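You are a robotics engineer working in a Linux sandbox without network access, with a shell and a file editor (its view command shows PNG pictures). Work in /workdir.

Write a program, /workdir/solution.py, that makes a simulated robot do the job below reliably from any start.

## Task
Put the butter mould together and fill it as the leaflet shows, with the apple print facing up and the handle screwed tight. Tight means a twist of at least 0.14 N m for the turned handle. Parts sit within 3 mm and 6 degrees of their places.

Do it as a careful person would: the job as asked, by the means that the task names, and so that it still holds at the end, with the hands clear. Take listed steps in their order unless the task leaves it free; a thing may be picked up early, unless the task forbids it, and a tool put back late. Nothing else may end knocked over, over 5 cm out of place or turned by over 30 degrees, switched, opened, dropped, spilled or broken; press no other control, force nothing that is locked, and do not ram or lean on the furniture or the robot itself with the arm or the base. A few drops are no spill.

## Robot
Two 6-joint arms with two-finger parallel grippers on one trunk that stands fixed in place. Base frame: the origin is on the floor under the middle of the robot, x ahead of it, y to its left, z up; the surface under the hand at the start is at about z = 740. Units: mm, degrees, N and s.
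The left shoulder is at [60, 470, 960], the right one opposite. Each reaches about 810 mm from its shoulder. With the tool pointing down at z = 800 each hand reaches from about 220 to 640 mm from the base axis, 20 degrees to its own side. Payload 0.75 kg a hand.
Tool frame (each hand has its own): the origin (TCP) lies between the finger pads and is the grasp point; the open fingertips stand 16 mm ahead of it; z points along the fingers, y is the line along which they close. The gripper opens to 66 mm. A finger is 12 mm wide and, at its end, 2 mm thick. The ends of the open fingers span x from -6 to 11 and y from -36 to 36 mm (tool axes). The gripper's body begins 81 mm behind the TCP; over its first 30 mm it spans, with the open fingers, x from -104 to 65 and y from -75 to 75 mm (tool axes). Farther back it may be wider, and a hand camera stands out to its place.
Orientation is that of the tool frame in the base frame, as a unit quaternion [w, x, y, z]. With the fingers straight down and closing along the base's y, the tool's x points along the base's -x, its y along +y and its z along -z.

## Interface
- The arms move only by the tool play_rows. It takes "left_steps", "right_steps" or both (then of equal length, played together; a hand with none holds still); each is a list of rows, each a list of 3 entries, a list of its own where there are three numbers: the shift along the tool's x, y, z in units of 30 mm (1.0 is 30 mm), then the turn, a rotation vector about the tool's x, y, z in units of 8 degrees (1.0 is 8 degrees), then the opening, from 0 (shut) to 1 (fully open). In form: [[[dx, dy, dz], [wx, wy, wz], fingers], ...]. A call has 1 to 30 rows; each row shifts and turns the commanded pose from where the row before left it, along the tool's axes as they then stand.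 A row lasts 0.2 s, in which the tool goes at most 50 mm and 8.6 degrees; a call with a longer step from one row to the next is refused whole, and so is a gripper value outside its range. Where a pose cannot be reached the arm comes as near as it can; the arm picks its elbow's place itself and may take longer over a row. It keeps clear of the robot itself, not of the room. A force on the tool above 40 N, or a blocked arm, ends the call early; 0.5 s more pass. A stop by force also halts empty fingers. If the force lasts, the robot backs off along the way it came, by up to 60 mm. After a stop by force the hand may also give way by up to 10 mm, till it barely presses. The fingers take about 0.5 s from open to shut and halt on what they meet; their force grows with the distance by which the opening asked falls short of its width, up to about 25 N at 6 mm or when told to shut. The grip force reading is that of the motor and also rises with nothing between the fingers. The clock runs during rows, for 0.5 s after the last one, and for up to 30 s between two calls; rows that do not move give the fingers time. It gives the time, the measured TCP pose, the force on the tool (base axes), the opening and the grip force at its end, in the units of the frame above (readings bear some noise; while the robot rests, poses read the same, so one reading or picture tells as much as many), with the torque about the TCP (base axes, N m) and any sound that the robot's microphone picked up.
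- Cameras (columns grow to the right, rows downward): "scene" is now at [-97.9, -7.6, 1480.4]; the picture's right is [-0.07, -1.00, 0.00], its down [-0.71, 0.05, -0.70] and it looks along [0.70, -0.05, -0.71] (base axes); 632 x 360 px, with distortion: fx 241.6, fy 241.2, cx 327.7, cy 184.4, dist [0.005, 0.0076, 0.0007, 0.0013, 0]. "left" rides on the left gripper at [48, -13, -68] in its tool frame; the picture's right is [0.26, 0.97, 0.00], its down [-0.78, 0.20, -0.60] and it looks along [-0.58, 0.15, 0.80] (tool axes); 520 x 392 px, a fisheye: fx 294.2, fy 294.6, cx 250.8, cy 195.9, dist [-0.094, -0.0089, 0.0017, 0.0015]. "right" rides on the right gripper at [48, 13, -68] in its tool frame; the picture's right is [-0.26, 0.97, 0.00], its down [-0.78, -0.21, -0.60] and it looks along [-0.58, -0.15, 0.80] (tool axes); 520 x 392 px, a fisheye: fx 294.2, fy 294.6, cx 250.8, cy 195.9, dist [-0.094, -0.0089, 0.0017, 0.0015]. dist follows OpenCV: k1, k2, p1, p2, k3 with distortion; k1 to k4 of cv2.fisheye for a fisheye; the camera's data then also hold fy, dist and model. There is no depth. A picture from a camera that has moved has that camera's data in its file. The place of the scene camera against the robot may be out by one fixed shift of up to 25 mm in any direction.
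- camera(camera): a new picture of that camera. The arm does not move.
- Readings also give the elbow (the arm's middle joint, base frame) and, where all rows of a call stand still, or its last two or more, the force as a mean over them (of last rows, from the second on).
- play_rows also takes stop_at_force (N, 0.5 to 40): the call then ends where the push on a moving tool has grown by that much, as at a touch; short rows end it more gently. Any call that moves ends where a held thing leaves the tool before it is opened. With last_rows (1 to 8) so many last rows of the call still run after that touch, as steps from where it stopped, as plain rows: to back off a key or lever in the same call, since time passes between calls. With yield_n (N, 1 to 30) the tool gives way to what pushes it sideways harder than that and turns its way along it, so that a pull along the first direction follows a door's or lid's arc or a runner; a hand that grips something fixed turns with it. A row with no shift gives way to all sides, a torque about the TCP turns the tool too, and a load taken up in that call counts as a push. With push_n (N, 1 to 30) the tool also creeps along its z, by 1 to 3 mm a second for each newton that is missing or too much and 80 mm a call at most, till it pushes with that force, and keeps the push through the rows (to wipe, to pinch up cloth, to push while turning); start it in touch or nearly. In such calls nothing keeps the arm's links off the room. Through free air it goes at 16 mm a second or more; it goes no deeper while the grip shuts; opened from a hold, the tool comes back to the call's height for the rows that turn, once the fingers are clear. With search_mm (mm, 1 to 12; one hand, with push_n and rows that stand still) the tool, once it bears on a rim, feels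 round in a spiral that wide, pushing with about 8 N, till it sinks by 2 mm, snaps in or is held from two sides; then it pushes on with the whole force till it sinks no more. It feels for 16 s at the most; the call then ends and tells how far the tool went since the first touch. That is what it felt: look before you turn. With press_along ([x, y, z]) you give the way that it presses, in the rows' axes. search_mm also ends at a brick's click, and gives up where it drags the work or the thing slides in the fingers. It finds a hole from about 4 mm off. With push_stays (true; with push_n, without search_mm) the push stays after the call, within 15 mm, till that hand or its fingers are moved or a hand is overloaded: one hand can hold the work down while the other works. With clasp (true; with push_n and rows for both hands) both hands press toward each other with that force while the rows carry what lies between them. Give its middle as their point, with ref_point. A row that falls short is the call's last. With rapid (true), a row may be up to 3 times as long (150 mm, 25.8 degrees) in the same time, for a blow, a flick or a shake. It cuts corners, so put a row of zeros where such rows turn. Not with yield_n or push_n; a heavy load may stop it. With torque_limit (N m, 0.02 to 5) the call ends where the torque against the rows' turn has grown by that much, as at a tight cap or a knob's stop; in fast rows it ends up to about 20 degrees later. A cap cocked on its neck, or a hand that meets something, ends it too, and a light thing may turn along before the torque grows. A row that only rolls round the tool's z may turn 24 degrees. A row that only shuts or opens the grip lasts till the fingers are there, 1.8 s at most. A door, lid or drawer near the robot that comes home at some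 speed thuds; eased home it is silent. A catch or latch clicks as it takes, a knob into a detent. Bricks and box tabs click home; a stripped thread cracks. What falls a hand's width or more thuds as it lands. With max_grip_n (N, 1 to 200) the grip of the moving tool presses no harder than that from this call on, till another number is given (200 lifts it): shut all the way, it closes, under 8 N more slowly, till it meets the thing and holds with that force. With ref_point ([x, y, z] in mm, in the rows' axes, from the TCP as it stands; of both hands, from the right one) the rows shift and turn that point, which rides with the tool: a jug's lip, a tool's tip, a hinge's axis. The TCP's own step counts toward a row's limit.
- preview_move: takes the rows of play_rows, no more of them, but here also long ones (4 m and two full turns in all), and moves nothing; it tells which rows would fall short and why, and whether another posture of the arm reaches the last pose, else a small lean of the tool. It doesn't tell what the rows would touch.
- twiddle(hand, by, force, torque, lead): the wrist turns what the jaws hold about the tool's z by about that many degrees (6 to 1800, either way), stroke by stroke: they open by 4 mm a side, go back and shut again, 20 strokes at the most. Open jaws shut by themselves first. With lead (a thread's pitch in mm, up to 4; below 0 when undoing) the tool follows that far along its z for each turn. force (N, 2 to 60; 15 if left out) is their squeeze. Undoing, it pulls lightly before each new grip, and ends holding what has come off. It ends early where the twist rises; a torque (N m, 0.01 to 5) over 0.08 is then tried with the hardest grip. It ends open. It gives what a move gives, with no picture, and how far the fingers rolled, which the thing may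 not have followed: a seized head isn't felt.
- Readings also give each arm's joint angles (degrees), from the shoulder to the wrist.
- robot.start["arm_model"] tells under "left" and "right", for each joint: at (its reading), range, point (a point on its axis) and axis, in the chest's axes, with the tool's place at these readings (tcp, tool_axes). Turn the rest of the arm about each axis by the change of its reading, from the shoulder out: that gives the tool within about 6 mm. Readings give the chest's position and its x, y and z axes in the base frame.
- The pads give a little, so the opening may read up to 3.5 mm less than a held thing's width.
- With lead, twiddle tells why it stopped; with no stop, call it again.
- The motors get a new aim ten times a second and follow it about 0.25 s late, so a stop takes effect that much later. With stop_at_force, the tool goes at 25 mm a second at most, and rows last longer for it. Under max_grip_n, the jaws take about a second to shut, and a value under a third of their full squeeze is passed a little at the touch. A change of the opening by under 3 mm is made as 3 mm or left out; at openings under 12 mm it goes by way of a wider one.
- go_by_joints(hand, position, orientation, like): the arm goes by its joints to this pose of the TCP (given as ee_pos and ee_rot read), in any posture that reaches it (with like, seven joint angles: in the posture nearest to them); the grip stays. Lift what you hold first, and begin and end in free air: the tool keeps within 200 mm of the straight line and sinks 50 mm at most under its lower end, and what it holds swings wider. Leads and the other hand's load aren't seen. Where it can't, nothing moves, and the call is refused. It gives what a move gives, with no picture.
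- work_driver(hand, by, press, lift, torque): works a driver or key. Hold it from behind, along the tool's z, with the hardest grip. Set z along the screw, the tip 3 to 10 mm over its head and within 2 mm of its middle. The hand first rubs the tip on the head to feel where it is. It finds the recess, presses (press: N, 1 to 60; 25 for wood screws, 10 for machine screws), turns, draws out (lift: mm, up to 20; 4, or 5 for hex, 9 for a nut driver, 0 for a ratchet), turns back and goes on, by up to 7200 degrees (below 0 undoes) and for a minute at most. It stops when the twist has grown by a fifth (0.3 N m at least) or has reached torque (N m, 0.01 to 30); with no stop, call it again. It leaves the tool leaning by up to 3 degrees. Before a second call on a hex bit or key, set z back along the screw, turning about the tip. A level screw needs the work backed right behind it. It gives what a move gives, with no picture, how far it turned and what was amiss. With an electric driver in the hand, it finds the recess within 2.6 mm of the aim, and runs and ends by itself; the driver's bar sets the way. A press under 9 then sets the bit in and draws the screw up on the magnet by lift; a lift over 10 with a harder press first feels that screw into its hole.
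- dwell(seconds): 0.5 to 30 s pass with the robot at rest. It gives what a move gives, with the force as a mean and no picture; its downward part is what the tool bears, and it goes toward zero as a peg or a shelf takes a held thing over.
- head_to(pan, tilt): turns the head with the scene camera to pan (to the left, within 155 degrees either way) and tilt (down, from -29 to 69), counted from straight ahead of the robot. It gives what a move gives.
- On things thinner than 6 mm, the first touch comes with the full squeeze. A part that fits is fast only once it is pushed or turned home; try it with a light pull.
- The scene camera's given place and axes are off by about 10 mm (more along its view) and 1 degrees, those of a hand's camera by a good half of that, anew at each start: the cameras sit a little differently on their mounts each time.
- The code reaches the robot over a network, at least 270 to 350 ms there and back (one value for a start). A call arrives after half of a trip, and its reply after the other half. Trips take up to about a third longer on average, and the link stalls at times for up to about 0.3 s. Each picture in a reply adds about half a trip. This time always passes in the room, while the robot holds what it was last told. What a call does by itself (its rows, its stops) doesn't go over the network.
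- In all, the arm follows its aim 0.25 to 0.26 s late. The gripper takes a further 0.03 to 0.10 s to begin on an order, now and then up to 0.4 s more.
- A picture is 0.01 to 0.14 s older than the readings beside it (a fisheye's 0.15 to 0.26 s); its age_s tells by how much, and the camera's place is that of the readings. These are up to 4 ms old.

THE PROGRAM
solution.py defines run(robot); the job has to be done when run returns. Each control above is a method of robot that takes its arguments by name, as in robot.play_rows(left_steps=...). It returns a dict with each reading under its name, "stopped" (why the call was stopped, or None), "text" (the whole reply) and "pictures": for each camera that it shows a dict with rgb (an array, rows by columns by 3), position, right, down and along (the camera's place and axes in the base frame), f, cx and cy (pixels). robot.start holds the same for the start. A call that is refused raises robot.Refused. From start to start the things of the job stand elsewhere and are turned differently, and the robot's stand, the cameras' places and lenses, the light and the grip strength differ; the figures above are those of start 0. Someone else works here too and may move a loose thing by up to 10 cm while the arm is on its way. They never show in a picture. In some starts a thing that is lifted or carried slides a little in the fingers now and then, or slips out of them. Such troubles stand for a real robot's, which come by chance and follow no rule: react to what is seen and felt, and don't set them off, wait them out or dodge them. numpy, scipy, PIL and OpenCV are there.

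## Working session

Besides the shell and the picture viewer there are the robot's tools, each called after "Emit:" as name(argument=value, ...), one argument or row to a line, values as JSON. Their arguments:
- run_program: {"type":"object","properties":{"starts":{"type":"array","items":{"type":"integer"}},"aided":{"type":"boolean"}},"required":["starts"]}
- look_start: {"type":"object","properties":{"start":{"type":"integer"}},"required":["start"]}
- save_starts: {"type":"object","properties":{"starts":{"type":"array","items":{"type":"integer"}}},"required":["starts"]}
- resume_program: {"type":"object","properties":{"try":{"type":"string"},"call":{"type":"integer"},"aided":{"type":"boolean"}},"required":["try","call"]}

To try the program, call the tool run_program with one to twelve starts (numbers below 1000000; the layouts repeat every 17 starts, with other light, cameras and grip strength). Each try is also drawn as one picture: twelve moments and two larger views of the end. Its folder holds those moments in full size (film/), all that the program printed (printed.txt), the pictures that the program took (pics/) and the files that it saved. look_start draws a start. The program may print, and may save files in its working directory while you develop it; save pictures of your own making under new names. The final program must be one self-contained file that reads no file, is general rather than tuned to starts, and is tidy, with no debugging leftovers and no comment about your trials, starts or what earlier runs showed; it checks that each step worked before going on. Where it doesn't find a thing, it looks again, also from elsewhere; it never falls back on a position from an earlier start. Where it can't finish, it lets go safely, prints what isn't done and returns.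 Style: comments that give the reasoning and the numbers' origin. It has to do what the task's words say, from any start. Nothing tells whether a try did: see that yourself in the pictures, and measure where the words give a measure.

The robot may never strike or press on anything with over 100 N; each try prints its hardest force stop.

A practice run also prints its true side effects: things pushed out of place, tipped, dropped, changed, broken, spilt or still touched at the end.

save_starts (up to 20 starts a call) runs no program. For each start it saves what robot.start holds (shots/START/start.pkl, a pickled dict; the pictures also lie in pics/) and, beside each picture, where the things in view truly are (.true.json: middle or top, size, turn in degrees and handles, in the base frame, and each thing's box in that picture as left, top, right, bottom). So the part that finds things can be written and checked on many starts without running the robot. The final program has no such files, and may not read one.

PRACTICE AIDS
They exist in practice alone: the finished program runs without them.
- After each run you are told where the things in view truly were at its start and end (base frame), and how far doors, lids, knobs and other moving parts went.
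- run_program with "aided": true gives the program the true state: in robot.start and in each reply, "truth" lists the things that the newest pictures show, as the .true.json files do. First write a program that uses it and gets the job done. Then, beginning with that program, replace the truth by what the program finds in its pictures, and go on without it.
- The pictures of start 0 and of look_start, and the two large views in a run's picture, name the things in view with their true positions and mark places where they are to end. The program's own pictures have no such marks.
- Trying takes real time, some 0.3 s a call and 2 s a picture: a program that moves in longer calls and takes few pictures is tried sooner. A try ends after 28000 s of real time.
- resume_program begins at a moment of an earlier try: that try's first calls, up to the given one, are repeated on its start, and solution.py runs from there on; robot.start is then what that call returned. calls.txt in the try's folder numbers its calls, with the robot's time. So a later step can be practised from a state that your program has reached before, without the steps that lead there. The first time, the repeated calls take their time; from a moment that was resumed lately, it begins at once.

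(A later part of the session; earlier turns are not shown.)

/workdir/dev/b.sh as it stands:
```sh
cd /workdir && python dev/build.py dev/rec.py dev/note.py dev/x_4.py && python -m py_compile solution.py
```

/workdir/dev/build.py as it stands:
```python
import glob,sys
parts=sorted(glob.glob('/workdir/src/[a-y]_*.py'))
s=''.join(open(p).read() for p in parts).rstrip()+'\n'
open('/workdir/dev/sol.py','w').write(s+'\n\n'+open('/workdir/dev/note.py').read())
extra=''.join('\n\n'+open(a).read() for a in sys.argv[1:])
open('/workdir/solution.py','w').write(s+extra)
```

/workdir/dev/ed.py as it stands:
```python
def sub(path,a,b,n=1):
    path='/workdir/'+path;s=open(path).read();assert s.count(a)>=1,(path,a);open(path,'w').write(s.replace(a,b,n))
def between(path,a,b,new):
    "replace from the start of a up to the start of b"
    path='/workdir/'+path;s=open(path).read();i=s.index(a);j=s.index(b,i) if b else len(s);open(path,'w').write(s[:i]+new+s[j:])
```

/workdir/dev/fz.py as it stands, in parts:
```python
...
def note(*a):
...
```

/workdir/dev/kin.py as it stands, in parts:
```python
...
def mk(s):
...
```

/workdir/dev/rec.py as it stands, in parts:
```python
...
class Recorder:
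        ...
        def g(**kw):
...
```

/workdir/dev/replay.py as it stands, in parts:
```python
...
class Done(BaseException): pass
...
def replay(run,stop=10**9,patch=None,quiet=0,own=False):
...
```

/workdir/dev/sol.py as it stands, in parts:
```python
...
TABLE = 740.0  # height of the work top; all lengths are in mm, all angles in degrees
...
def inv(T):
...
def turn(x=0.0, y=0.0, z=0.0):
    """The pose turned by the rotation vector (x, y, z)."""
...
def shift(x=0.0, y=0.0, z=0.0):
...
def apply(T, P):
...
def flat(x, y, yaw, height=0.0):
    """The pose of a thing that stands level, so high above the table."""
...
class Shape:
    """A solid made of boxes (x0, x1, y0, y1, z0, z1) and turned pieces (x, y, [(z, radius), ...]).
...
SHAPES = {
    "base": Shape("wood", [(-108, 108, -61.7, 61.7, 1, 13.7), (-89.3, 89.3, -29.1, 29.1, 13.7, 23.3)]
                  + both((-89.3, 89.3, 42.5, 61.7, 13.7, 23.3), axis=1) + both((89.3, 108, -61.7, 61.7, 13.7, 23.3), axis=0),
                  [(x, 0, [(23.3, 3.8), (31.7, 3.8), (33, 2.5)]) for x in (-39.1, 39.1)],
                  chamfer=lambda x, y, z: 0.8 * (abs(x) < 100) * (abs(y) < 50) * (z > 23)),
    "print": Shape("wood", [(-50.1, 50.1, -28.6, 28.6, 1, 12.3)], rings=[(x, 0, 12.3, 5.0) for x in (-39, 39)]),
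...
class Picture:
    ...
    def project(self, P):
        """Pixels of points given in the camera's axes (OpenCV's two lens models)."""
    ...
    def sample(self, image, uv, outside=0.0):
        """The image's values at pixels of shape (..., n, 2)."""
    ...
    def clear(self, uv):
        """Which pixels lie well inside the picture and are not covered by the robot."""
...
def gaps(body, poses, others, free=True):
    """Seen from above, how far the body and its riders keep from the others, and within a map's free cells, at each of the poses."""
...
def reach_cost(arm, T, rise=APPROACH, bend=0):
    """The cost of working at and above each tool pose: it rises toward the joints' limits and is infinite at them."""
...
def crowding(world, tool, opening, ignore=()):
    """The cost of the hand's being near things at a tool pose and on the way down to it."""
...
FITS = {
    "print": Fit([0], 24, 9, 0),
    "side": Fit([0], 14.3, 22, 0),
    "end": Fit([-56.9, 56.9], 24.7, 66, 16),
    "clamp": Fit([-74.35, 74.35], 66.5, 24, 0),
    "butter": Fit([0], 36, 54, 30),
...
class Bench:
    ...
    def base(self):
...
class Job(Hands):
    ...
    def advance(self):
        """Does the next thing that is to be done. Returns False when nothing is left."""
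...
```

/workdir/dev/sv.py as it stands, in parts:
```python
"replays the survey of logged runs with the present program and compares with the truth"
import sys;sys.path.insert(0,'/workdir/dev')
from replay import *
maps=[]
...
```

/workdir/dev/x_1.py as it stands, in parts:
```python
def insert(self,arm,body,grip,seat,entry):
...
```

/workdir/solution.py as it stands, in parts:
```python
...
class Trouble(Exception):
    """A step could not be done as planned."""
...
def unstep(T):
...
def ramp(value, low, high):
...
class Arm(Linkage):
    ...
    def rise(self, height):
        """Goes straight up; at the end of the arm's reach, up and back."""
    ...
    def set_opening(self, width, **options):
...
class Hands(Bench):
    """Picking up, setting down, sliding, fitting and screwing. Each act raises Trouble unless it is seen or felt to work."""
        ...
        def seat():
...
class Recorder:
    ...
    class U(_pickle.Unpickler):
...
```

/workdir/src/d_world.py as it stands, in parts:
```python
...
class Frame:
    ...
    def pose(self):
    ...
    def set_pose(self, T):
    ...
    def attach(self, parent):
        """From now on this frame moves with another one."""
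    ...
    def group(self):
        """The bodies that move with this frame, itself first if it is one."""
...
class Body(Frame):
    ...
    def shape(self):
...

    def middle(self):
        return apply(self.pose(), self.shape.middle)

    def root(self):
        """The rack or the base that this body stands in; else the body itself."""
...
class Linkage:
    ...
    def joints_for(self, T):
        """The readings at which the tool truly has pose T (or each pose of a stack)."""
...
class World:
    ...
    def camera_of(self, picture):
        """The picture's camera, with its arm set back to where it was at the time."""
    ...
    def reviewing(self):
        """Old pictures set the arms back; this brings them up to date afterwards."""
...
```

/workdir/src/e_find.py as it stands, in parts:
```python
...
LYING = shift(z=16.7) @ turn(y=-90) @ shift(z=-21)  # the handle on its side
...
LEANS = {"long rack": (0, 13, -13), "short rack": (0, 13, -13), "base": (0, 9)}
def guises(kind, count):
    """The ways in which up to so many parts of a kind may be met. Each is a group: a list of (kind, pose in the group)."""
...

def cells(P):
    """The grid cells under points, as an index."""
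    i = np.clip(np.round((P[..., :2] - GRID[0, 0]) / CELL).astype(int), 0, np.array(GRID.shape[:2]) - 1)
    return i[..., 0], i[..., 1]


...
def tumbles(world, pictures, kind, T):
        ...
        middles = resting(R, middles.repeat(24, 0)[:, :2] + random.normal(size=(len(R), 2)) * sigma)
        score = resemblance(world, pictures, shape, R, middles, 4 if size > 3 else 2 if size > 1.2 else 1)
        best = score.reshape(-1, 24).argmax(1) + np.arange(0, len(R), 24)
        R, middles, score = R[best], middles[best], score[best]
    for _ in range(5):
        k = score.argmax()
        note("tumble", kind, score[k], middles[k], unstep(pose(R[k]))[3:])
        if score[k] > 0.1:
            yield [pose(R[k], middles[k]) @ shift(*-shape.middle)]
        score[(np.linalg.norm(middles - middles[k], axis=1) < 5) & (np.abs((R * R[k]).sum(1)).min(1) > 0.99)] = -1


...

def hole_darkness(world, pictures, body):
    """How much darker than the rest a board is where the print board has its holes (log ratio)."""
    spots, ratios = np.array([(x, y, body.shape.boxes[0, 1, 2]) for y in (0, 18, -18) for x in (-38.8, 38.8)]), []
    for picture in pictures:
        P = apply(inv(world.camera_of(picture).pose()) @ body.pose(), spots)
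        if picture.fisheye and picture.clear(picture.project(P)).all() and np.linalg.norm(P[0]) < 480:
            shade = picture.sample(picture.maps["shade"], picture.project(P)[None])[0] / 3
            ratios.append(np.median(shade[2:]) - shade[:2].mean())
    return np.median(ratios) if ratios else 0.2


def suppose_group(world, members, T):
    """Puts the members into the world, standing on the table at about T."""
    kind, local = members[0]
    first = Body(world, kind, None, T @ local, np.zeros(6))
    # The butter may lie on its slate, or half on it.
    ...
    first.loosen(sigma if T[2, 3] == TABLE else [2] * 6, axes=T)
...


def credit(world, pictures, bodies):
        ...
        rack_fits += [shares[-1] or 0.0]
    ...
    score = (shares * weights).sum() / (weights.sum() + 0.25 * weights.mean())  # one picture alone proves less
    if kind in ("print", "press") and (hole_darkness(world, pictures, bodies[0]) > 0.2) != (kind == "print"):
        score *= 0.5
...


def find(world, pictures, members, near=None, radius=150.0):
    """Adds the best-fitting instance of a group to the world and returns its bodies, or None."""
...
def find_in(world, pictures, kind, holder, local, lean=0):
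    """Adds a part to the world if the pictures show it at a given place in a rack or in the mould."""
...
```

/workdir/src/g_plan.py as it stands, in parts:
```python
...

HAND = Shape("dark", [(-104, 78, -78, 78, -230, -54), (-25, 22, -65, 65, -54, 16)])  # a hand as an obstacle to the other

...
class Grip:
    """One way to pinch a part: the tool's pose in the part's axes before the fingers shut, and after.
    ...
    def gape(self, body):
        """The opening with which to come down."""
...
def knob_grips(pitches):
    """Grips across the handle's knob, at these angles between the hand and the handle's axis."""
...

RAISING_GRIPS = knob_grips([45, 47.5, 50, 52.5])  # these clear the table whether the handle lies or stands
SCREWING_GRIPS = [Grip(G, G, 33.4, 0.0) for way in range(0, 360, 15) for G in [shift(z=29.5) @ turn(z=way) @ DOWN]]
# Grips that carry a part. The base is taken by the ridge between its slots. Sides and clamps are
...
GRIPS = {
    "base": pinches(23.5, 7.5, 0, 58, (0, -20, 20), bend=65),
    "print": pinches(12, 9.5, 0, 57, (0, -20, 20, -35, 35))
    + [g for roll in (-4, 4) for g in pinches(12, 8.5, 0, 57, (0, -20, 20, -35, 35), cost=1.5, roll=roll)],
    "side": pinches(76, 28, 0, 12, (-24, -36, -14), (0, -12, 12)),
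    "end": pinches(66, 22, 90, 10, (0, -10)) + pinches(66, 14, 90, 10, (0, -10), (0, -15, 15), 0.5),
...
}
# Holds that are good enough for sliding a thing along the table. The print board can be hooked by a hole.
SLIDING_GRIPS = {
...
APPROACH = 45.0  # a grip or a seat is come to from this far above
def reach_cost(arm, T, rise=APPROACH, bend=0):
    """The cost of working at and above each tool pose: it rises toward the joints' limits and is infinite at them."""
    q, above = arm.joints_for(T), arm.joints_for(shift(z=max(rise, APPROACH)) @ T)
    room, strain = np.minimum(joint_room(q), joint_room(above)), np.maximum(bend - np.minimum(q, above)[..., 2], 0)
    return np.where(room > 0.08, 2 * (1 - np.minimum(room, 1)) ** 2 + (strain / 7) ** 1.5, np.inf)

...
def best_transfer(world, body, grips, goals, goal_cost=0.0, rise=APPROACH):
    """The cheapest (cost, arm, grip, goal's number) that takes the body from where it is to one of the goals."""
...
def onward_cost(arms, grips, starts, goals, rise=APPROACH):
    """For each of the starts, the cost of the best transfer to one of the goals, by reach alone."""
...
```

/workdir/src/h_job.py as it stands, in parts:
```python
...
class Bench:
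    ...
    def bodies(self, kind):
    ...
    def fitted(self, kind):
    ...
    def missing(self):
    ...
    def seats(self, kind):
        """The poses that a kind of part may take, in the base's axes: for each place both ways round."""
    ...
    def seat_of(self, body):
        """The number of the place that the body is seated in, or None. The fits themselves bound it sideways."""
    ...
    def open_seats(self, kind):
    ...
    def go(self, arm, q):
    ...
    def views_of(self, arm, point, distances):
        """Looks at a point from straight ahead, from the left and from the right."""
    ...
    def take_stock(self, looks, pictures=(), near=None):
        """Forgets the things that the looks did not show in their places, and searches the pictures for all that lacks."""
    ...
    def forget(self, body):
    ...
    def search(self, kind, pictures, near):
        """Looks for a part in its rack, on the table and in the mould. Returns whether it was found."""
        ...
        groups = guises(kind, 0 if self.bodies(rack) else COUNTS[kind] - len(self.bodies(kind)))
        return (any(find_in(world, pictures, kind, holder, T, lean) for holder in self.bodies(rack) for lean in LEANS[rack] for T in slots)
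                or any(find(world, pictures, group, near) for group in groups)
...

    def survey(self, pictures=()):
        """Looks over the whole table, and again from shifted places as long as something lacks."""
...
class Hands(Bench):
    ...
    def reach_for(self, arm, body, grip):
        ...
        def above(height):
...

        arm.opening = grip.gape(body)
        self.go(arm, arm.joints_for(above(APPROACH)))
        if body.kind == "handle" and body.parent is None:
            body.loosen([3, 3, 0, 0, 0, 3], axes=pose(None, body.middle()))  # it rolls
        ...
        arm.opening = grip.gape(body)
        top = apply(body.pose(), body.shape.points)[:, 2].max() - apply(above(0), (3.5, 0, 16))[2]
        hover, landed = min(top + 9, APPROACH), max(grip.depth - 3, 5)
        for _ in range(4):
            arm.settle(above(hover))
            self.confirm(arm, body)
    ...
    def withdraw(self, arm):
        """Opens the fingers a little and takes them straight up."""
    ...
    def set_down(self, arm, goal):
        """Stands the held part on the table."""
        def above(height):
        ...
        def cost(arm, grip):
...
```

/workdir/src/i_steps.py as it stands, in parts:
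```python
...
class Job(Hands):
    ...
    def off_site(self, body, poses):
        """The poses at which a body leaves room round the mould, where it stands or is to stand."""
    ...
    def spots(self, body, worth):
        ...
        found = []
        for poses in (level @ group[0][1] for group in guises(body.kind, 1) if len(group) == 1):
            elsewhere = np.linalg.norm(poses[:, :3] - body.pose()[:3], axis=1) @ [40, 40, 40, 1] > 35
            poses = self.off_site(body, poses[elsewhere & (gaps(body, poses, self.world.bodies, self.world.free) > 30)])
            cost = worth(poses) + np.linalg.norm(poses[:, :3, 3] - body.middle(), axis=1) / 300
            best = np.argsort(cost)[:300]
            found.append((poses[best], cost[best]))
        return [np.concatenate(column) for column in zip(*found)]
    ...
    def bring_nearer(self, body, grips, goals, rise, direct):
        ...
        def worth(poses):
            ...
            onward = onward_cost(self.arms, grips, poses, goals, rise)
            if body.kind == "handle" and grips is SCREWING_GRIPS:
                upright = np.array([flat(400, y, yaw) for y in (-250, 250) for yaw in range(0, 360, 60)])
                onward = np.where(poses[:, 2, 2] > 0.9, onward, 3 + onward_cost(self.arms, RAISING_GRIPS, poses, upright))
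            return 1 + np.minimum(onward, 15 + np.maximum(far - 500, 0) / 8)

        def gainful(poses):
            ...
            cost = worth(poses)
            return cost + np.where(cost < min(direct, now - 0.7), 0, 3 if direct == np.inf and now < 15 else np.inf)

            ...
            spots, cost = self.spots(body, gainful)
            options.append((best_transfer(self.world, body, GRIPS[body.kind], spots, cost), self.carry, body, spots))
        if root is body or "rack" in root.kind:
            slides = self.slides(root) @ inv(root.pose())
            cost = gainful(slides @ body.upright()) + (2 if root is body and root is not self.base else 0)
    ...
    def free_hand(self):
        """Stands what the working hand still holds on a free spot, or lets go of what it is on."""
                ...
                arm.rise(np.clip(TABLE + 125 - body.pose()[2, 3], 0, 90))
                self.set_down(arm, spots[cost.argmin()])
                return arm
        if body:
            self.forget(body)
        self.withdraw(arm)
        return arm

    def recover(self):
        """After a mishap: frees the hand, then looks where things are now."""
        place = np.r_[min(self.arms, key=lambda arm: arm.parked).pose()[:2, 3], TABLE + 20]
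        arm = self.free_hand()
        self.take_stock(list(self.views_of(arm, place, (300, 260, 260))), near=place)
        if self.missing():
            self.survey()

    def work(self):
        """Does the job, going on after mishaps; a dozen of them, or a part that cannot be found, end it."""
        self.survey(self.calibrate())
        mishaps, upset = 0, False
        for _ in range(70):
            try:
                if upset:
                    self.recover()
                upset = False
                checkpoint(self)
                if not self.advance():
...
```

View /workdir/tmp/a.png

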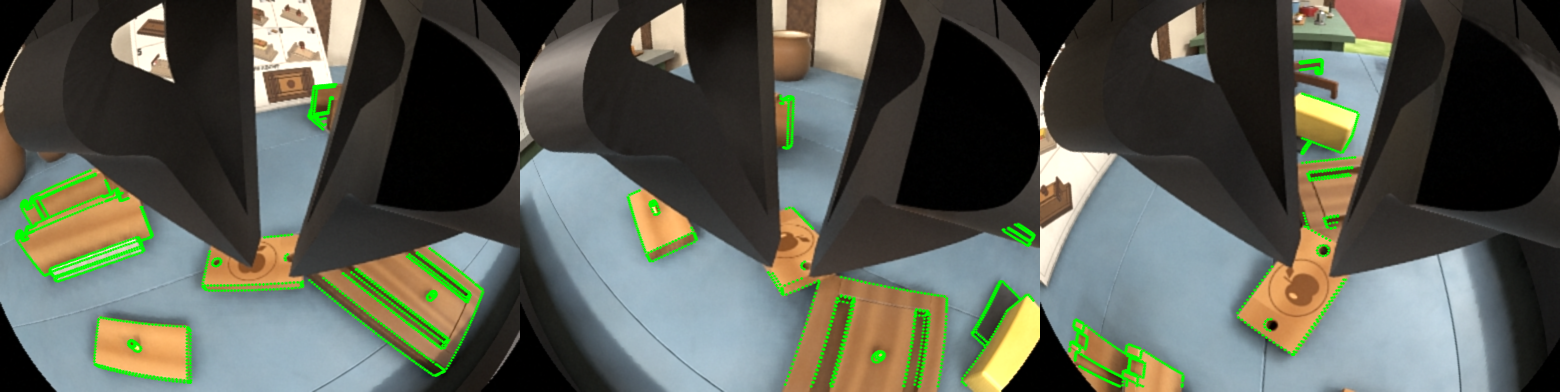

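```bash
cd /workdir && cat > /tmp/e.py <<'EOF'
import sys;sys.path.insert(0,'/workdir/dev')
from ed import *
between('src/e_find.py','def hole_darkness(','def suppose_group(','''def marks_agree(world, pictures, body):
    """Whether a board shows the marks that it should: the print board has two holes, and an apple on its upper face."""
    spots = [(-38.8, 0), (38.8, 0)], [(-6, 0), (6, 0), (0, -4), (0, 4)], [(x, y) for x in (-38.8, 38.8) for y in (18, -18)]
    holes, apple = [], []
    for picture in pictures:
        T = inv(world.camera_of(picture).pose()) @ body.pose()
        eye = inv(T)[:3, 3]
        uv = [picture.project(apply(T, [(x, y, body.shape.boxes[0, int(eye[2] > 0), 2]) for x, y in group])) for group in spots]
        if picture.fisheye and picture.clear(np.vstack(uv)).all() and np.linalg.norm(eye) < min(480, 4 * abs(eye[2])):
            hole, middle, plain = (np.median(picture.sample(picture.maps["shade"], u[None])) for u in uv)
            holes.append((plain - hole > 0.6) == (body.kind == "print"))
            apple.append((plain - middle > 0.5) == (eye[2] > 0) or body.kind == "press")
            note("marks", body.kind, plain - hole, plain - middle, eye)
    return 2 * min(sum(holes), sum(apple)) >= len(holes)


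''')
sub('src/e_find.py','''and (hole_darkness(world, pictures, bodies[0]) > 0.2) != (kind == "print"):''','''and not marks_agree(world, pictures, bodies[0]):''')
sub('src/e_find.py','''            yield [pose(R[k], middles[k]) @ shift(*-shape.middle)]
''','''            # The butter is the same either way up; the print board looks so but for its apple.
            ways = sorted((pose(R[k], middles[k]) @ turn(x=a) for a in (0, 180)[:1 + (kind in ("butter", "print"))]), key=lambda U: -U[2, 2])
            yield [U @ shift(*-shape.middle) for U in ways[:1 + (kind == "print")]]
''')
sub('src/e_find.py','def cells(P):','''def stances(body):
    """The ways in which a part may be stood on the table: upright; a tumbled one, on its way there, on any face."""
    turns = [turn(x, y) for x, y in ((90, 0), (-90, 0), (0, 90), (0, -90), (180, 0)) if body.tumbled()]
    others = [shift(z=-apply(R, body.shape.points)[:, 2].min()) @ R @ shift(*-body.shape.middle * [1, 1, 0]) for R in turns]
    return [np.eye(4)] + ([LYING] if body.kind == "handle" else others)


def cells(P):''')
sub('src/d_world.py','''    def middle(self):
        return apply(self.pose(), self.shape.middle)
''','''    def tumbled(self):
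        return self.upright()[2, 2] < 0.97

    def middle(self):
        return apply(self.pose(), self.shape.middle)
''')
sub('src/i_steps.py','for poses in (level @ group[0][1] for group in guises(body.kind, 1) if len(group) == 1):','for poses in (level @ T for T in stances(body)):')
sub('src/i_steps.py','''            if body.kind == "handle" and grips is SCREWING_GRIPS:
                upright = np.array([flat(400, y, yaw) for y in (-250, 250) for yaw in range(0, 360, 60)])
                onward = np.where(poses[:, 2, 2] > 0.9, onward, 3 + onward_cost(self.arms, RAISING_GRIPS, poses, upright))
''','''            if (poses[:, 2, 2] < 0.97).any():
                upright = np.array([flat(400, y, yaw) for y in (-250, 250) for yaw in range(0, 360, 60)])
                onward = np.where(poses[:, 2, 2] > 0.97, onward, 3 + onward_cost(self.arms, TURNING_GRIPS[body.kind], poses, upright))
''')
sub('src/i_steps.py','''            options.append((best_transfer(self.world, body, GRIPS[body.kind], spots, cost), self.carry, body, spots))
        if root is body or "rack" in root.kind:
''','''            holds = GRIPS[body.kind] + TURNING_GRIPS[body.kind] * body.tumbled()
            options.append((best_transfer(self.world, body, holds, spots, cost), self.carry, body, spots))
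        if root is body or "rack" in root.kind:
''')
sub('src/i_steps.py','3 if direct == np.inf and now < 15 else np.inf','3 if direct == np.inf and now <= 16 else np.inf')
sub('src/g_plan.py','''RAISING_GRIPS = knob_grips([45, 47.5, 50, 52.5])  # these clear the table whether the handle lies or stands
''','''def turning_grips(kind):
    """Grips from all round on a part's main block, with which it can be stood on its end, and from there on its foot.
    The butter is held near its middle, since it would swing in so light a grip."""
    low, high = SHAPES[kind].boxes[0]
    size, grips = high - low, []
    length = np.eye(3)[size.argmax()]
    aside, beyond = (12, 10) if kind == "butter" else (size.max() / 2 - 20, 2.5)
    for axis, end, angle, way in itertools.product(np.nonzero(size < 58)[0], (1, -1), range(-105, 106, 15), (0, 180)):
        y, z = np.eye(3)[axis], -end * length
        G = pose(np.c_[np.cross(y, z), y, z], (low + high) / 2 - aside * z) @ turn(y=angle) @ turn(z=way) @ shift(-3.5, 0, beyond - 16)
        grips.append(Grip(G, G, size[axis], 0.5, 8, bend=45 * (kind == "butter")))
    return grips


''')
sub('src/g_plan.py','''# Holds that are good enough''','''TURNING_GRIPS = {**{kind: turning_grips(kind) for kind in GRIPS if kind != "handle"}, "handle": knob_grips([45, 47.5, 50, 52.5])}
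# Holds that are good enough''')
sub('src/g_plan.py','''    return np.where(room > 0.08, 2 * (1''','''    lowest = (T[..., 2, :3] @ PALM.T).min(-1) + T[..., 2, 3]
    return np.where((room > 0.08) & (lowest > TABLE + 5), 2 * (1''')
sub('src/g_plan.py','''HAND = Shape(''','''PALM = np.array([(x, s * y, z) for x, y, z in ((-104, 75, -81), (65, 75, -81), (66, 35, -54), (78, 35, -73)) for s in (1, -1)])
HAND = Shape(''')
sub('src/g_plan.py','''it rises toward the joints' limits and is infinite at them."""''','''it rises toward the joints' limits and is infinite at them,
    or where the hand would meet the table."""''')
sub('src/h_job.py','''        arm.opening = grip.gape(body)
        self.go(arm, arm.joints_for(above(APPROACH)))
''','''        top = apply(body.pose(), body.shape.points)[:, 2].max() - apply(above(0), (3.5, 0, 16))[2]
        arm.opening = grip.gape(body)
        self.go(arm, arm.joints_for(above(max(APPROACH, top + 15))))
''')
sub('src/h_job.py','''        top = apply(body.pose(), body.shape.points)[:, 2].max() - apply(above(0), (3.5, 0, 16))[2]
        hover, landed = min(top + 9, APPROACH), max(grip.depth - 3, 5)
''','''        hover, landed = top + 9, max(grip.depth - 3, 5)
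''')
between('src/i_steps.py','    def recover(self):','    def work(self):','''    def recover(self):
        """After a mishap: frees the hand, then looks where things are now."""
        arm = min(self.arms, key=lambda arm: arm.parked)
        place, held = np.r_[arm.pose()[:2, 3], TABLE + 20], arm.held
        place[2] += 50 * any(np.linalg.norm((b.middle() - place)[:2]) < 90 for b in self.fitted("side"))
        self.free_hand()
        arm.opening = 66.0
        looks = list(self.views_of(arm, place, (300, 260, 260)))
        if held and held not in self.world.bodies:
            # A fallen part is looked for first, lest what it covers be taken for gone.
            with self.world.reviewing():
                found = self.search(held.kind, [picture for picture, _ in looks], place)
            looks = list(self.views_of(arm, self.world.bodies[-1].middle() if found else place, (230, 230, 230) if found else (380,) * 3))
        self.take_stock(looks, near=place)
        if self.missing():
            self.survey()

''')
sub('src/i_steps.py','''                self.set_down(arm, spots[cost.argmin()])
                return arm
        if body:
            self.forget(body)
        self.withdraw(arm)
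        return arm
''','''                return self.set_down(arm, spots[cost.argmin()])
        if body:
            self.forget(body)
        self.withdraw(arm)
''')
between('src/h_job.py','        return (any(find_in(world, pictures, kind, holder','    def survey(','''        found = (any(find_in(world, pictures, kind, holder, T, lean) for holder in self.bodies(rack) for lean in LEANS[rack] for T in slots)
                 or any(find(world, pictures, group, near) for group in groups)
                 or due and world.handled[kind] and
                 any(find_in(world, pictures, kind, self.base, T) for T in self.seats(kind)[self.open_seats(kind)[::2]]))
        body = world.bodies[-1]
        if found and body.parent is None and body.kind in world.lost:  # it may have fallen into its seat
            body.attach(self.base)
            if self.seat_of(body) is None:
                body.attach(None)
        return found

''')
EOF
python /tmp/e.py && sh dev/b.sh && cat dev/fz.py dev/sv.py
```

```text
"planner fuzz: a part is moved by up to 10 cm just before it is due"
from kin import *
log=[]
def note(*a):
    if a[0]=='nearer' and a[3]<1.3*a[2]: log.append(f'{a[1]}:{a[4][0]}{a[3]:.0f}')
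sol.note=note
for seed in range(int(sys.argv[1]),int(sys.argv[2])):
    rng=np.random.default_rng(seed);J=mk(seed%17);W=J.world;t0=time.time();log.clear();done=set()
    def nudge(b):
        for _ in range(50):
            a=rng.uniform(0,360);T=shift(*b.middle())@turn(z=a)@shift(rng.uniform(30,100))@turn(z=rng.uniform(-30,30)-a)@shift(*-b.middle())@b.pose()
            if gaps(b,T[None],[o for o in W.bodies if {o.kind,b.kind}!={'butter','slate'}],W.free&(GRID[...,0]<680))[0]>6: b.set_pose(T);log.append(f'<{b.kind}>');return
    try:
        for n in range(30):
            due=[k for k in FITS if J.open_seats(k)]
            k='base' if n==0 else due[0] if due else None
            if k and k not in done and k not in RACK_SLOTS:
                done.add(k)
                if rng.random()<(.9 if k=='handle' else .5): nudge([b for b in J.bodies(k) if b.parent is None][-1])
            if not J.advance(): break
        res='done' if n<29 else 'LOOP'
    except Trouble as e: res='TROUBLE '+str(e)
    print(seed,res,n,round(time.time()-t0),'s',' '.join(log),flush=True)
"replays the survey of logged runs with the present program and compares with the truth"
import sys;sys.path.insert(0,'/workdir/dev')
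from replay import *
maps=[]
for run in sys.argv[1:]:
    log=[]
    def patch(G):
        c0=G['credit'];f0=G['find']
        def credit(w,p,b):
            s=c0(w,p,b);log[-1][1]+=1;return s
        def find(w,p,m,*a):
            log.append(['+'.join(k[:5] for k,_ in m),0]);r=f0(w,p,m,*a);log[-1].append('' if r else 'NONE');return r
        G['credit'],G['find']=credit,find
        def stop(s,*a): raise Done()
        G['Job'].advance=stop
    t=time.time();G=replay(run,10**6,patch,10**6);W=G['WORLD']
    T=truths(int(run.split('start')[1])%17);d=[]
    for b in W.bodies:
        c=min((np.array(t['centre'][:2])-b.middle()[:2] for t in T if KIND[t['name']]==b.kind),key=np.linalg.norm,default=None)
        if c is not None: d.append((b.kind,c))
    m=np.median([c for _,c in d],0)
    print(run,'%.0fs'%(time.time()-t),len(W.bodies),m.round(),[(k,(c-m).round().tolist()) for k,c in d if np.linalg.norm(c-m)>8],' '.join(f'{a}:{n}{r}' for a,n,r in log if n>3 or r))
    im=np.dstack([W.top*100,W.free*120,W.free*120]).astype(np.uint8)
    for b in W.bodies: im[G['cells'](apply(b.pose(),b.shape.points))]=(0,255,0)
    maps.append(cv2.resize(im[::-1,::-1],None,fx=1.3,fy=1.3,interpolation=0))
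montage(maps,3)
```

```bash
cd /workdir/dev && cat kin.py && cat > fz2.py <<'EOF'
"planner fuzz: a part has tumbled near the mould just before it is due"
from kin import *
log=[]
def note(*a):
    if a[0]=='nearer' and a[3]<1.3*a[2]: log.append(f'{a[1]}:{a[4][0]}{a[3]:.0f}')
sol.note=note
for seed in range(int(sys.argv[1]),int(sys.argv[2])):
    rng=np.random.default_rng(seed);J=mk(seed%17);W=J.world;t0=time.time();log.clear();done=set()
    def nudge(b):
        b.set_pose(b.pose()@turn(x=90));S=stances(b);k=rng.integers(1,6) if b.kind!='butter' else rng.integers(1,3)
        if b.kind=='clamp': k=rng.integers(3,5)
        for _ in range(200):
            a=rng.uniform(0,360);T=flat(*J.base.middle()[:2],a)@shift(rng.uniform(80,200))@turn(z=rng.uniform(0,360))@S[k]
            if gaps(b,T[None],W.bodies,W.free)[0]>3: b.set_pose(T);log.append(f'<{b.kind}{k}>');return
    try:
        for n in range(40):
            due=[k for k in FITS if J.open_seats(k)]
            k='base' if n==0 else due[0] if due else None
            if k in ('print','clamp','butter','press') and k not in done and J.site is None:
                done.add(k);nudge([b for b in J.bodies(k) if b.parent is None][-1])
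            if not J.advance(): break
        res='done' if n<39 else 'LOOP'
    except Trouble as e: res='TROUBLE '+str(e)
    print(seed,res,n,round(time.time()-t0),'s',' '.join(log),flush=True)
EOF
(timeout 500 python fz2.py 0 8 > ../tmp/f1.txt 2>&1 &) ; timeout 500 python fz2.py 8 16 > ../tmp/f2.txt 2>&1; sleep 5; cat ../tmp/f1.txt ../tmp/f2.txt
```

```text
"offline kinematic rehearsal of the plans on the true layouts (no pictures, ideal arms)"
from dbg import *
import sol
class KRobot:
    def __init__(s):
        s.T={k:hand_pose(330,y,1030) for k,y in(('left',150),('right',-235))};s.w={'left':66,'right':66};s.rows=0;s.start={**s.reply(),'pictures':{k:{'rgb':np.full((9,9,3),99)} for k in s.T}}
    def reply(s):
        r={'stopped':None}
        for k,T in s.T.items():
            q=solve_joints(k,T);q=q-Arm.friction(Arm,q[None])[1][0];M=chain(k,q)[0];x,y,z,w=Rotation.from_matrix(M[:3,:3]).as_quat()
            r.update({k+'_ee_pos':M[:3,3],k+'_ee_rot':[w,x,y,z],k+'_gripper_width':s.w[k],k+'_force':[0,0,0],k+'_gripper_force':0})
        return r
    def play_rows(s,**kw):
        for k in s.T:
            for d,w,o in kw.get(k+'_steps',[]):
                s.T[k]=s.T[k]@step(np.r_[np.array(d)*30,np.array(w)*8]);s.w[k]=max(o*66,s.hold);s.rows+=1
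        return s.reply()
    hold=0
class KJob(Job):
    def confirm(s,*a): pass
    def check_hold(s,arm): return {}
    def check_mould(s,arm): return {}
    def reach_for(s,arm,body,grip):
        s.robot.hold=0;Job.reach_for(s,arm,body,grip);s.robot.hold=grip.width
    def screw(s,h): return True
    def inspect(s): return True
    def fit(s,arm,number):
        seat=lambda:s.base.pose()@s.seats(body.kind)[number]
        body=arm.held;f=FITS[body.kind];s.lower_into(arm,seat);body.attach(s.base);body.set_pose(seat());s.withdraw(arm)
def mk(s):
    J=KJob(KRobot());W=J.world;T=truths(s)
    for t in T:
        if 'rack' not in t['name']: Body(W,KIND[t['name']],None,truepose(t),np.zeros(6))
    for kind,(name,slots) in RACK_SLOTS.items():
        a,b=J.bodies(kind);U=a.pose()@inv(slots[0])
        if np.linalg.norm((U@slots[1]-b.pose())[:3,3])>10: U=a.pose()@turn(z=180)@inv(slots[0])
        r=Body(W,name,None,U,np.zeros(6));a.attach(r);b.attach(r)
    W.free=(GRID[...,0]>212)&(GRID[...,0]<790)&(abs(GRID[...,1])<600)
    W.relief=np.minimum(1.7*CELL*cv2.distanceTransform(((GRID[...,0]>680)&(abs(GRID[...,1]+50)<215)).astype(np.uint8),cv2.DIST_L2,3),200)
    return J
if __name__=='__main__':
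    verbose='v' in sys.argv
    def note(*a):
        if a[0]=='site' and a[1] or a[0]=='nearer' and a[3]<1.3*a[2] or a[0]=='plan' and 2<a[2]<99 or verbose and a[0] in('site','nearer','plan'): print('  ',*[sol._f(x) for x in a])
    sol.note=note
    for s in [int(a) for a in sys.argv[1:] if a!='v'] or range(17):
        J=mk(s);t0=time.time();print('layout',s)
        try:
            for n in range(25):
                if not J.advance(): break
            print('   done' if n<24 else '   LOOP',n,'acts',J.robot.rows,'rows',round(time.time()-t0),'s')
        except Trouble as e: print('   TROUBLE',e)
Traceback (most recent call last):
  File "/workdir/dev/fz2.py", line 21, in <module>
    if not J.advance(): break
           ~~~~~~~~~^^
  File "/workdir/dev/sol.py", line 2110, in advance
    if len(self.base.group()) == 1 and self.prepare_site():
                                       ~~~~~~~~~~~~~~~~~^^
  File "/workdir/dev/sol.py", line 2077, in prepare_site
    if self.bring_nearer(body, grips, self.site @ self.seats(body.kind), FITS[body.kind].entry + 25, np.inf):
       ~~~~~~~~~~~~~~~~~^^^^^^^^^^^^^^^^^^^^^^^^^^^^^^^^^^^^^^^^^^^^^^^^^^^^^^^^^^^^^^^^^^^^^^^^^^^^^^^^^^^^
  File "/workdir/dev/sol.py", line 2037, in bring_nearer
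    holds = GRIPS[body.kind] + TURNING_GRIPS[body.kind] * body.tumbled()
                               ~~~~~~~~~~~~~~~~~~~~~~~~~^~~~~~~~~~~~~~~~
TypeError: can't multiply sequence by non-int of type 'numpy.bool'
Traceback (most recent call last):
  File "/workdir/dev/fz2.py", line 21, in <module>
    if not J.advance(): break
           ~~~~~~~~~^^
  File "/workdir/dev/sol.py", line 2110, in advance
    if len(self.base.group()) == 1 and self.prepare_site():
                                       ~~~~~~~~~~~~~~~~~^^
  File "/workdir/dev/sol.py", line 2077, in prepare_site
    if self.bring_nearer(body, grips, self.site @ self.seats(body.kind), FITS[body.kind].entry + 25, np.inf):
       ~~~~~~~~~~~~~~~~~^^^^^^^^^^^^^^^^^^^^^^^^^^^^^^^^^^^^^^^^^^^^^^^^^^^^^^^^^^^^^^^^^^^^^^^^^^^^^^^^^^^^
  File "/workdir/dev/sol.py", line 2037, in bring_nearer
    holds = GRIPS[body.kind] + TURNING_GRIPS[body.kind] * body.tumbled()
                               ~~~~~~~~~~~~~~~~~~~~~~~~~^~~~~~~~~~~~~~~~
TypeError: can't multiply sequence by non-int of type 'numpy.bool'
```

```bash
cd /workdir && python - <<'EOF'
import sys;sys.path.insert(0,'/workdir/dev')
from ed import *
sub('src/i_steps.py','holds = GRIPS[body.kind] + TURNING_GRIPS[body.kind] * body.tumbled()','holds = GRIPS[body.kind] + (TURNING_GRIPS[body.kind] if body.tumbled() else [])')
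EOF
sh dev/b.sh && cd dev && (timeout 520 python fz2.py 0 8 > ../tmp/f1.txt 2>&1 &) ; cd /workdir/dev; timeout 520 python fz2.py 8 16 > ../tmp/f2.txt 2>&1; sleep 15; cat ../tmp/f1.txt ../tmp/f2.txt
```

```text
0 LOOP 39 112 s butter:c4 base:s4 side:s2 <clamp4> clamp:c19 clamp:c20 clamp:c20 clamp:c20 clamp:c20 clamp:c20 clamp:c20 clamp:c20 clamp:c20 clamp:c20 clamp:c20 clamp:c20 clamp:c20 clamp:c20 clamp:c20 clamp:c20 clamp:c20 clamp:c20 clamp:c20 clamp:c20 clamp:c20 clamp:c20 clamp:c20 clamp:c20 clamp:c20 clamp:c20 clamp:c20 clamp:c20 clamp:c20 clamp:c20 clamp:c20
1 LOOP 39 106 s end:s5 <clamp4> clamp:c17 clamp:c20 clamp:c20 clamp:c20 clamp:c20 clamp:c20 clamp:c20 clamp:c20 clamp:c20 clamp:c20 clamp:c20 clamp:c20 clamp:c20 clamp:c20 clamp:c20 clamp:c20 clamp:c20 clamp:c20 clamp:c20 clamp:c20 clamp:c20 clamp:c20 clamp:c20 clamp:c20 clamp:c20 clamp:c20 clamp:c20 clamp:c20 clamp:c20 clamp:c20 clamp:c20 clamp:c20 clamp:c20
2 LOOP 39 101 s print:c5 base:s4 <clamp3> clamp:c20 clamp:c20 clamp:c20 clamp:c20 clamp:c20 clamp:c20 clamp:c20 clamp:c20 clamp:c20 clamp:c20 clamp:c20 clamp:c20 clamp:c20 clamp:c20 clamp:c20 clamp:c20 clamp:c20 clamp:c20 clamp:c20 clamp:c20 clamp:c20 clamp:c20 clamp:c20 clamp:c20 clamp:c20 clamp:c20 clamp:c20 clamp:c20 clamp:c20 clamp:c20 clamp:c20 clamp:c20
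3 LOOP 39 113 s print:s5 <print5> print:c5 print:c8 <clamp3> clamp:c20 clamp:c20 clamp:c20 clamp:c20 clamp:c20 clamp:c20 clamp:c20 clamp:c20 clamp:c20 clamp:c20 clamp:c20 clamp:c20 clamp:c20 clamp:c20 clamp:c20 clamp:c20 clamp:c20 clamp:c20 clamp:c20 clamp:c20 clamp:c20 clamp:c20 clamp:c20 clamp:c20 clamp:c20 clamp:c20 clamp:c20 clamp:c20 clamp:c20 clamp:c20 clamp:c20
8 LOOP 39 118 s butter:c5 base:s3 <clamp3> clamp:c17 clamp:c20 clamp:c20 clamp:c20 clamp:c20 clamp:c20 clamp:c20 clamp:c20 clamp:c20 clamp:c20 clamp:c20 clamp:c20 clamp:c20 clamp:c20 clamp:c20 clamp:c20 clamp:c20 clamp:c20 clamp:c20 clamp:c20 clamp:c20 clamp:c20 clamp:c20 clamp:c20 clamp:c20 clamp:c20 clamp:c20 clamp:c20 clamp:c20 clamp:c20 clamp:c20 clamp:c20
9 LOOP 39 100 s end:s2 <clamp4> clamp:c20 clamp:c20 clamp:c20 clamp:c20 clamp:c20 clamp:c20 clamp:c20 clamp:c20 clamp:c20 clamp:c20 clamp:c20 clamp:c20 clamp:c20 clamp:c20 clamp:c20 clamp:c20 clamp:c20 clamp:c20 clamp:c20 clamp:c20 clamp:c20 clamp:c20 clamp:c20 clamp:c20 clamp:c20 clamp:c20 clamp:c20 clamp:c20 clamp:c20 clamp:c20 clamp:c20 clamp:c20 clamp:c20
10 LOOP 39 87 s print:c5 end:s4 <clamp4> clamp:c20 clamp:c20 clamp:c20 clamp:c20 clamp:c20 clamp:c20 clamp:c20 clamp:c20 clamp:c20 clamp:c20 clamp:c20 clamp:c20 clamp:c20 clamp:c20 clamp:c20 clamp:c20 clamp:c20 clamp:c20 clamp:c20 clamp:c20 clamp:c20 clamp:c20 clamp:c20 clamp:c20 clamp:c20 clamp:c20 clamp:c20 clamp:c20 clamp:c20 clamp:c20 clamp:c20 clamp:c20
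11 LOOP 39 122 s <clamp3> clamp:c17 clamp:c20 clamp:c20 clamp:c20 clamp:c20 clamp:c20 clamp:c20 clamp:c20 clamp:c20 clamp:c20 clamp:c20 clamp:c20 clamp:c20 clamp:c20 clamp:c20 clamp:c20 clamp:c20 clamp:c20 clamp:c20 clamp:c20 clamp:c20 clamp:c20 clamp:c20 clamp:c20 clamp:c20 clamp:c20 clamp:c20 clamp:c20 clamp:c20 clamp:c20 clamp:c20 clamp:c20 clamp:c20 clamp:c20
```

```bash
cd /workdir/dev && cat > /tmp/t.py <<'EOF'
import sys;sys.path.insert(0,'/workdir/dev')
from kin import *
J=mk(1);W=J.world
for kind,k in (('clamp',3),('butter',1),('press',5),('print',5)):
    b=J.bodies(kind)[0];keep=W.bodies;W.bodies=[b];b.set_pose(b.pose()@turn(x=90));S=stances(b)
    b.set_pose(flat(400,150,20)@S[k]);G=TURNING_GRIPS[kind]
    before=np.array([g.before for g in G])
    rc=np.min([reach_cost(a,b.pose()@before) for a in J.arms],0)
    cr=np.array([crowding(W,b.pose()@g.before,g.gape(b)) for g in G])
    ok=np.isfinite(rc+cr)
    print(kind,len(G),'reach',np.isfinite(rc).sum(),'ok',ok.sum(),[(round(float(np.degrees(np.arccos(-(b.pose()@g.before)[2,2])))),round(float(r),1)) for g,r in zip(np.array(G)[ok],rc[ok])])
    level=np.array([flat(x,y,yaw) for x in range(260,580,60) for y in range(-450,451,60) for yaw in range(0,360,30)])
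    upright=np.array([flat(400,y,yaw) for y in (-250,250) for yaw in range(0,360,60)])
    for i,T in enumerate(S):
        on=onward_cost(J.arms,G,level@T,upright);to=np.min([reach_cost(a,(level@T)[:,None]@before[ok]).min(1) for a in J.arms],0)
        print('  ',i,'onward',np.isfinite(on).sum(),on.min().round(1),'to',np.isfinite(to).sum(),to.min().round(1),'both',(on+to).min().round(1))
    W.bodies=keep
EOF
python /tmp/t.py
```

```text
clamp 120 reach 15 ok 12 [(15, 0.2), (15, 0.2), (0, 0.0), (0, 0.0), (15, 0.0), (15, 0.2), (15, 0.0), (15, 0.0), (0, 0.0), (0, 0.1), (15, 0.1), (15, 0.3)]
   0 onward 1152 0.5 to 0 inf both inf
   1 onward 916 0.5 to 548 0.0 both 0.5
   2 onward 916 0.5 to 548 0.0 both 0.5
   3 onward 0 inf to 1128 0.0 both inf
   4 onward 0 inf to 0 inf both inf
   5 onward 0 inf to 0 inf both inf
butter 120 reach 20 ok 20 [(45, 0.9), (45, 1.2), (30, 0.0), (30, 0.0), (15, 0.0), (15, 0.0), (0, 0.0), (0, 0.0), (15, 0.0), (15, 0.0), (15, 0.0), (15, 0.0), (0, 0.0), (0, 0.0), (15, 0.0), (15, 0.0), (30, 0.0), (30, 0.0), (45, 0.0), (45, 0.0)]
   0 onward 1144 0.5 to 0 inf both inf
   1 onward 0 inf to 1142 0.0 both inf
   2 onward 0 inf to 0 inf both inf
   3 onward 814 0.5 to 824 0.0 both 0.5
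   4 onward 814 0.5 to 824 0.0 both 0.5
   5 onward 0 inf to 0 inf both inf
press 120 reach 20 ok 19 [(45, 0.8), (45, 1.1), (30, 0.0), (30, 0.0), (15, 0.0), (15, 0.0), (0, 0.0), (0, 0.0), (15, 0.0), (15, 0.0), (15, 0.0), (15, 0.0), (0, 0.0), (0, 0.0), (15, 0.0), (15, 0.0), (30, 0.0), (30, 0.0), (45, 0.0)]
   0 onward 1152 0.5 to 0 inf both inf
   1 onward 0 inf to 0 inf both inf
   2 onward 0 inf to 0 inf both inf
   3 onward 836 0.5 to 848 0.0 both 0.5
   4 onward 836 0.5 to 856 0.0 both 0.5
   5 onward 0 inf to 1152 0.0 both inf
print 120 reach 18 ok 16 [(30, 0.0), (30, 0.0), (15, 0.0), (15, 0.0), (0, 0.0), (0, 0.0), (15, 0.0), (15, 0.0), (15, 0.0), (15, 0.0), (0, 0.0), (0, 0.0), (15, 0.0), (15, 0.0), (30, 0.0), (30, 0.0)]
   0 onward 1148 0.5 to 0 inf both inf
   1 onward 0 inf to 0 inf both inf
   2 onward 0 inf to 0 inf both inf
   3 onward 834 0.5 to 700 0.0 both 0.5
   4 onward 834 0.5 to 700 0.0 both 0.5
   5 onward 0 inf to 1144 0.0 both inf
```

```bash
cd /workdir && python - <<'EOF'
import sys;sys.path.insert(0,'/workdir/dev')
from ed import *
sub('src/g_plan.py','''    The butter is held near its middle, since it would swing in so light a grip."""
    low, high = SHAPES[kind].boxes[0]
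''','''    The butter is held near its middle, since it would swing in so light a grip; a clamp at one of its legs."""
    low, high = SHAPES[kind].boxes[:, 0].min(0), SHAPES[kind].boxes[:, 1].max(0)
''')
sub('src/g_plan.py','''(12, 10) if kind == "butter" else (size.max() / 2 - 20, 2.5)''','''{"butter": (12, 10), "clamp": (45, 2.5)}.get(kind, (size.max() / 2 - 20, 2.5))''')
sub('src/g_plan.py','''Grips from all round on a part's main block, with which''','''Grips from all round, with which''')
sub('src/i_steps.py','''            cost = worth(poses)
            return cost + np.where(cost < min(direct, now - 0.7), 0, 3 if direct == np.inf and now <= 16 else np.inf)
''','''            cost, stuck = worth(poses), direct == np.inf and now <= 16 and self.world.handled[body.kind] < 6
            return cost + np.where(cost < min(direct, now - 0.7), 0, 3 if stuck else np.inf)
''')
EOF
sh dev/b.sh && cd dev && (timeout 520 python fz2.py 0 8 > ../tmp/f1.txt 2>&1 &) ; cd /workdir/dev; timeout 520 python fz2.py 8 16 > ../tmp/f2.txt 2>&1; sleep 15; cat ../tmp/f1.txt ../tmp/f2.txt | cut -c1-260
```

```text
0 done 20 24 s butter:c4 base:s4 side:s2 <clamp4> clamp:c7 <butter1> butter:c6 <press5> press:c5 handle:c5 handle:c1
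1 done 17 21 s end:s5 <clamp4> clamp:c7 clamp:c3 <butter1> butter:c7 <press4> handle:c2
2 done 20 28 s print:c5 base:s4 <clamp3> clamp:c5 clamp:c8 <butter1> butter:c20 butter:c5 <press4> press:c3 handle:c2
3 done 22 41 s print:s5 <print5> print:c5 print:c8 <clamp3> clamp:c6 clamp:c3 <butter1> butter:c10 <press5> press:c6 press:c8 handle:c5 handle:c2
4 done 18 25 s <clamp4> clamp:c5 <butter1> butter:c5 <press5> press:c6 press:c8 handle:c7 handle:c1
5 done 17 27 s <clamp4> clamp:c5 clamp:c2 <butter1> butter:c5 <press1> press:c7 handle:c1
6 TROUBLE the clamp is out of reach 8 10 s side:s2 <clamp4>
7 done 18 27 s end:s2 <clamp4> clamp:c5 <butter2> butter:c5 <press5> press:c5 press:c8 handle:c1
8 done 20 35 s butter:c5 base:s3 <clamp3> clamp:c6 <butter2> butter:c5 <press5> press:c6 press:c8 press:c8 handle:c1
9 done 22 40 s end:s2 <clamp4> clamp:c6 <butter2> butter:c18 butter:c6 <press5> press:c6 press:c8 press:c8 press:c8 handle:c4 handle:c1
10 done 19 19 s print:c5 end:s4 <clamp4> clamp:c5 <butter2> butter:c6 butter:c8 <press3> handle:c4 handle:c3
11 done 17 24 s <clamp3> clamp:c5 <butter2> butter:c6 butter:c8 <press1> press:c5 handle:c2
12 done 21 31 s butter:c5 end:s4 <clamp3> clamp:c5 clamp:c2 <butter2> butter:c20 butter:c5 <press1> press:c5 press:c8 handle:c1
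13 done 20 24 s print:c4 butter:c5 end:s1 <clamp4> clamp:c6 <butter2> butter:c6 butter:c8 <press1> handle:c4 handle:c1
14 TROUBLE the clamp is out of reach 7 11 s <clamp4>
15 done 17 21 s butter:c5 <clamp4> clamp:c6 <butter1> butter:c17 butter:c5 <press4> handle:c2
```

```bash
cd /workdir && python - <<'EOF'
import sys;sys.path.insert(0,'/workdir/dev')
from ed import *
between('src/i_steps.py','        for poses in (level @ T for T in stances(body)):','            best = np.argsort(cost)[:300]','''        for poses in (level @ T for T in stances(body)):
            poses = self.off_site(body, poses[np.linalg.norm(poses[:, :3] - body.pose()[:3], axis=1) @ [40, 40, 40, 1] > 35])
            room = gaps(body, poses, self.world.bodies, self.world.free)
            poses, room = poses[room > 30], room[room > 30]
            cost = worth(poses) + np.linalg.norm(poses[:, :3, 3] - body.middle(), axis=1) / 300
            cost += (poses[:, 2, 2] < 0.97) * ramp(room, 150, 30)  # to turn it upright, the hand comes in low
''')
EOF
cat > dev/x_8.py <<'EOF'
DROP={'print','butter','press'}
_li=Hands.lower_into
def _drop(s,arm,seat):
    body=arm.held
    if body.kind not in DROP or s.world.handled['dropped '+body.kind]: return _li(s,arm,seat)
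    s.world.handled['dropped '+body.kind]=1
    rng=np.random.default_rng(int(abs(s.base.pose()[0,3])*1e4)+len(body.kind))
    for _ in range(30):
        a=rng.uniform(0,360);d=rng.uniform(5,90 if body.kind=='print' else 60)
        T=shift(z=FITS[body.kind].entry+25+rng.uniform(8,22))@seat()@turn(z=a)@shift(d)@turn(z=rng.uniform(-35,35)-a)@inv(body.local)
        if np.isfinite(reach_cost(arm,T)): break
    s.go(arm,arm.joints_for(T));note('FORCED',body.kind,unstep(inv(seat())@body.pose()))
    arm.set_opening(66);arm.set_opening(66);arm.rise(30);arm.set_opening(0)
    raise Trouble('dropped')
Hands.lower_into=_drop
Hands.screw=lambda s,h:True
EOF
python dev/build.py dev/rec.py dev/note.py dev/x_4.py dev/x_8.py && python -m py_compile solution.py && cd dev && timeout 300 python sv.py 036_start37 036_start44 036_start45 | cut -c1-300
```

```text
036_start37 15s 14 [-25.  -2.] [] base:6 handl:8
036_start44 20s 14 [-34. -10.] [('side', [60.0, -1.0]), ('end', [50.0, -2.0]), ('clamp', [-183.0, -659.0])] base:6 clamp:5 handl:8
036_start45 19s 14 [  2. -13.] [('press', [9.0, -1.0])] base:6 handl:8
```

```bash
cd /workdir/dev && cat > /tmp/t.py <<'EOF'
import sys;sys.path.insert(0,'/workdir/dev')
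from replay import *
for run in sys.argv[1:]:
    rows=[]
    def patch(G):
        f0=G['find'];cur=[]
        def note(*a):
            if a[0]=='marks': cur.append(a[1:4])
        G['note']=note
        def find(w,p,m,*a):
            r=f0(w,p,m,*a)
            if r and m[0][0] in('print','press'):
                cur.clear();G['marks_agree'](w,p,r[0]);rows.append(m[0][0]+' '+' '.join(f'{h:.1f}/{a:.1f}' for _,h,a in cur))
            return r
        G['find']=find
        def stop(s,*a): raise Done()
        G['Job'].advance=stop
    replay(run,10**6,patch,10**6);print(run,' | '.join(rows),flush=True)
EOF
(python /tmp/t.py 036_start37 036_start39 036_start41 036_start42 034_start26 034_start28 > ../tmp/f1.txt &); python /tmp/t.py 036_start43 036_start44 036_start45 036_start46 034_start30 034_start31; sleep 8; cat ../tmp/f1.txt
```

```text
036_start43 print 2.2/1.1 4.4/1.2 | press 0.2/0.7
036_start44 print 2.6/1.3 | press 0.1/0.7 0.1/0.7 0.3/0.6 0.2/0.8 0.2/1.4
036_start45 print 2.6/1.4 2.0/1.4 2.5/1.3 3.2/1.3 5.7/1.2 3.6/1.3 | press 0.2/0.4 0.3/0.5
036_start46 print 3.8/1.3 3.0/1.3 2.7/1.3 4.0/1.2 2.9/1.3 4.9/1.2 | press 0.3/0.8 0.3/0.6 0.2/1.1 0.3/0.5
034_start30 print 5.5/1.0 3.0/1.0 3.2/1.4 2.9/1.3 3.2/1.3 3.1/1.3 | press 0.2/0.7 0.3/0.6 0.3/1.2 0.3/0.9
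034_start31 print 2.3/1.4 2.6/1.4 2.8/1.5 4.4/1.3 3.4/1.3 | press 0.2/0.9
036_start37 print 1.9/1.5 0.5/1.5 2.7/1.3 1.6/1.3 1.7/1.2 2.5/1.3 | press 0.3/0.4 0.2/0.5 0.3/0.5 0.1/0.3 0.2/1.1 0.2/0.4
036_start39 print 0.3/0.7 3.4/1.8 2.6/1.5 | press 0.1/0.5 -0.0/0.4 0.2/0.5
036_start41 print 3.2/1.2 2.3/1.3 5.7/1.2 2.9/1.3 | press 0.3/0.5 0.3/0.2
036_start42 print 2.5/1.3 1.6/1.4 1.8/1.2 1.2/1.4 3.9/1.3 3.6/1.3 3.2/1.3 3.0/1.3 | press 0.2/0.8 0.0/1.1
034_start26 print 2.5/1.1 3.8/1.3 6.2/1.0 6.1/1.0 | press 0.2/1.4 0.2/0.8
034_start28 print 3.1/1.5 2.8/1.4 2.4/1.4 4.0/1.3 3.5/1.4 | press 0.2/0.5 0.3/0.5
```

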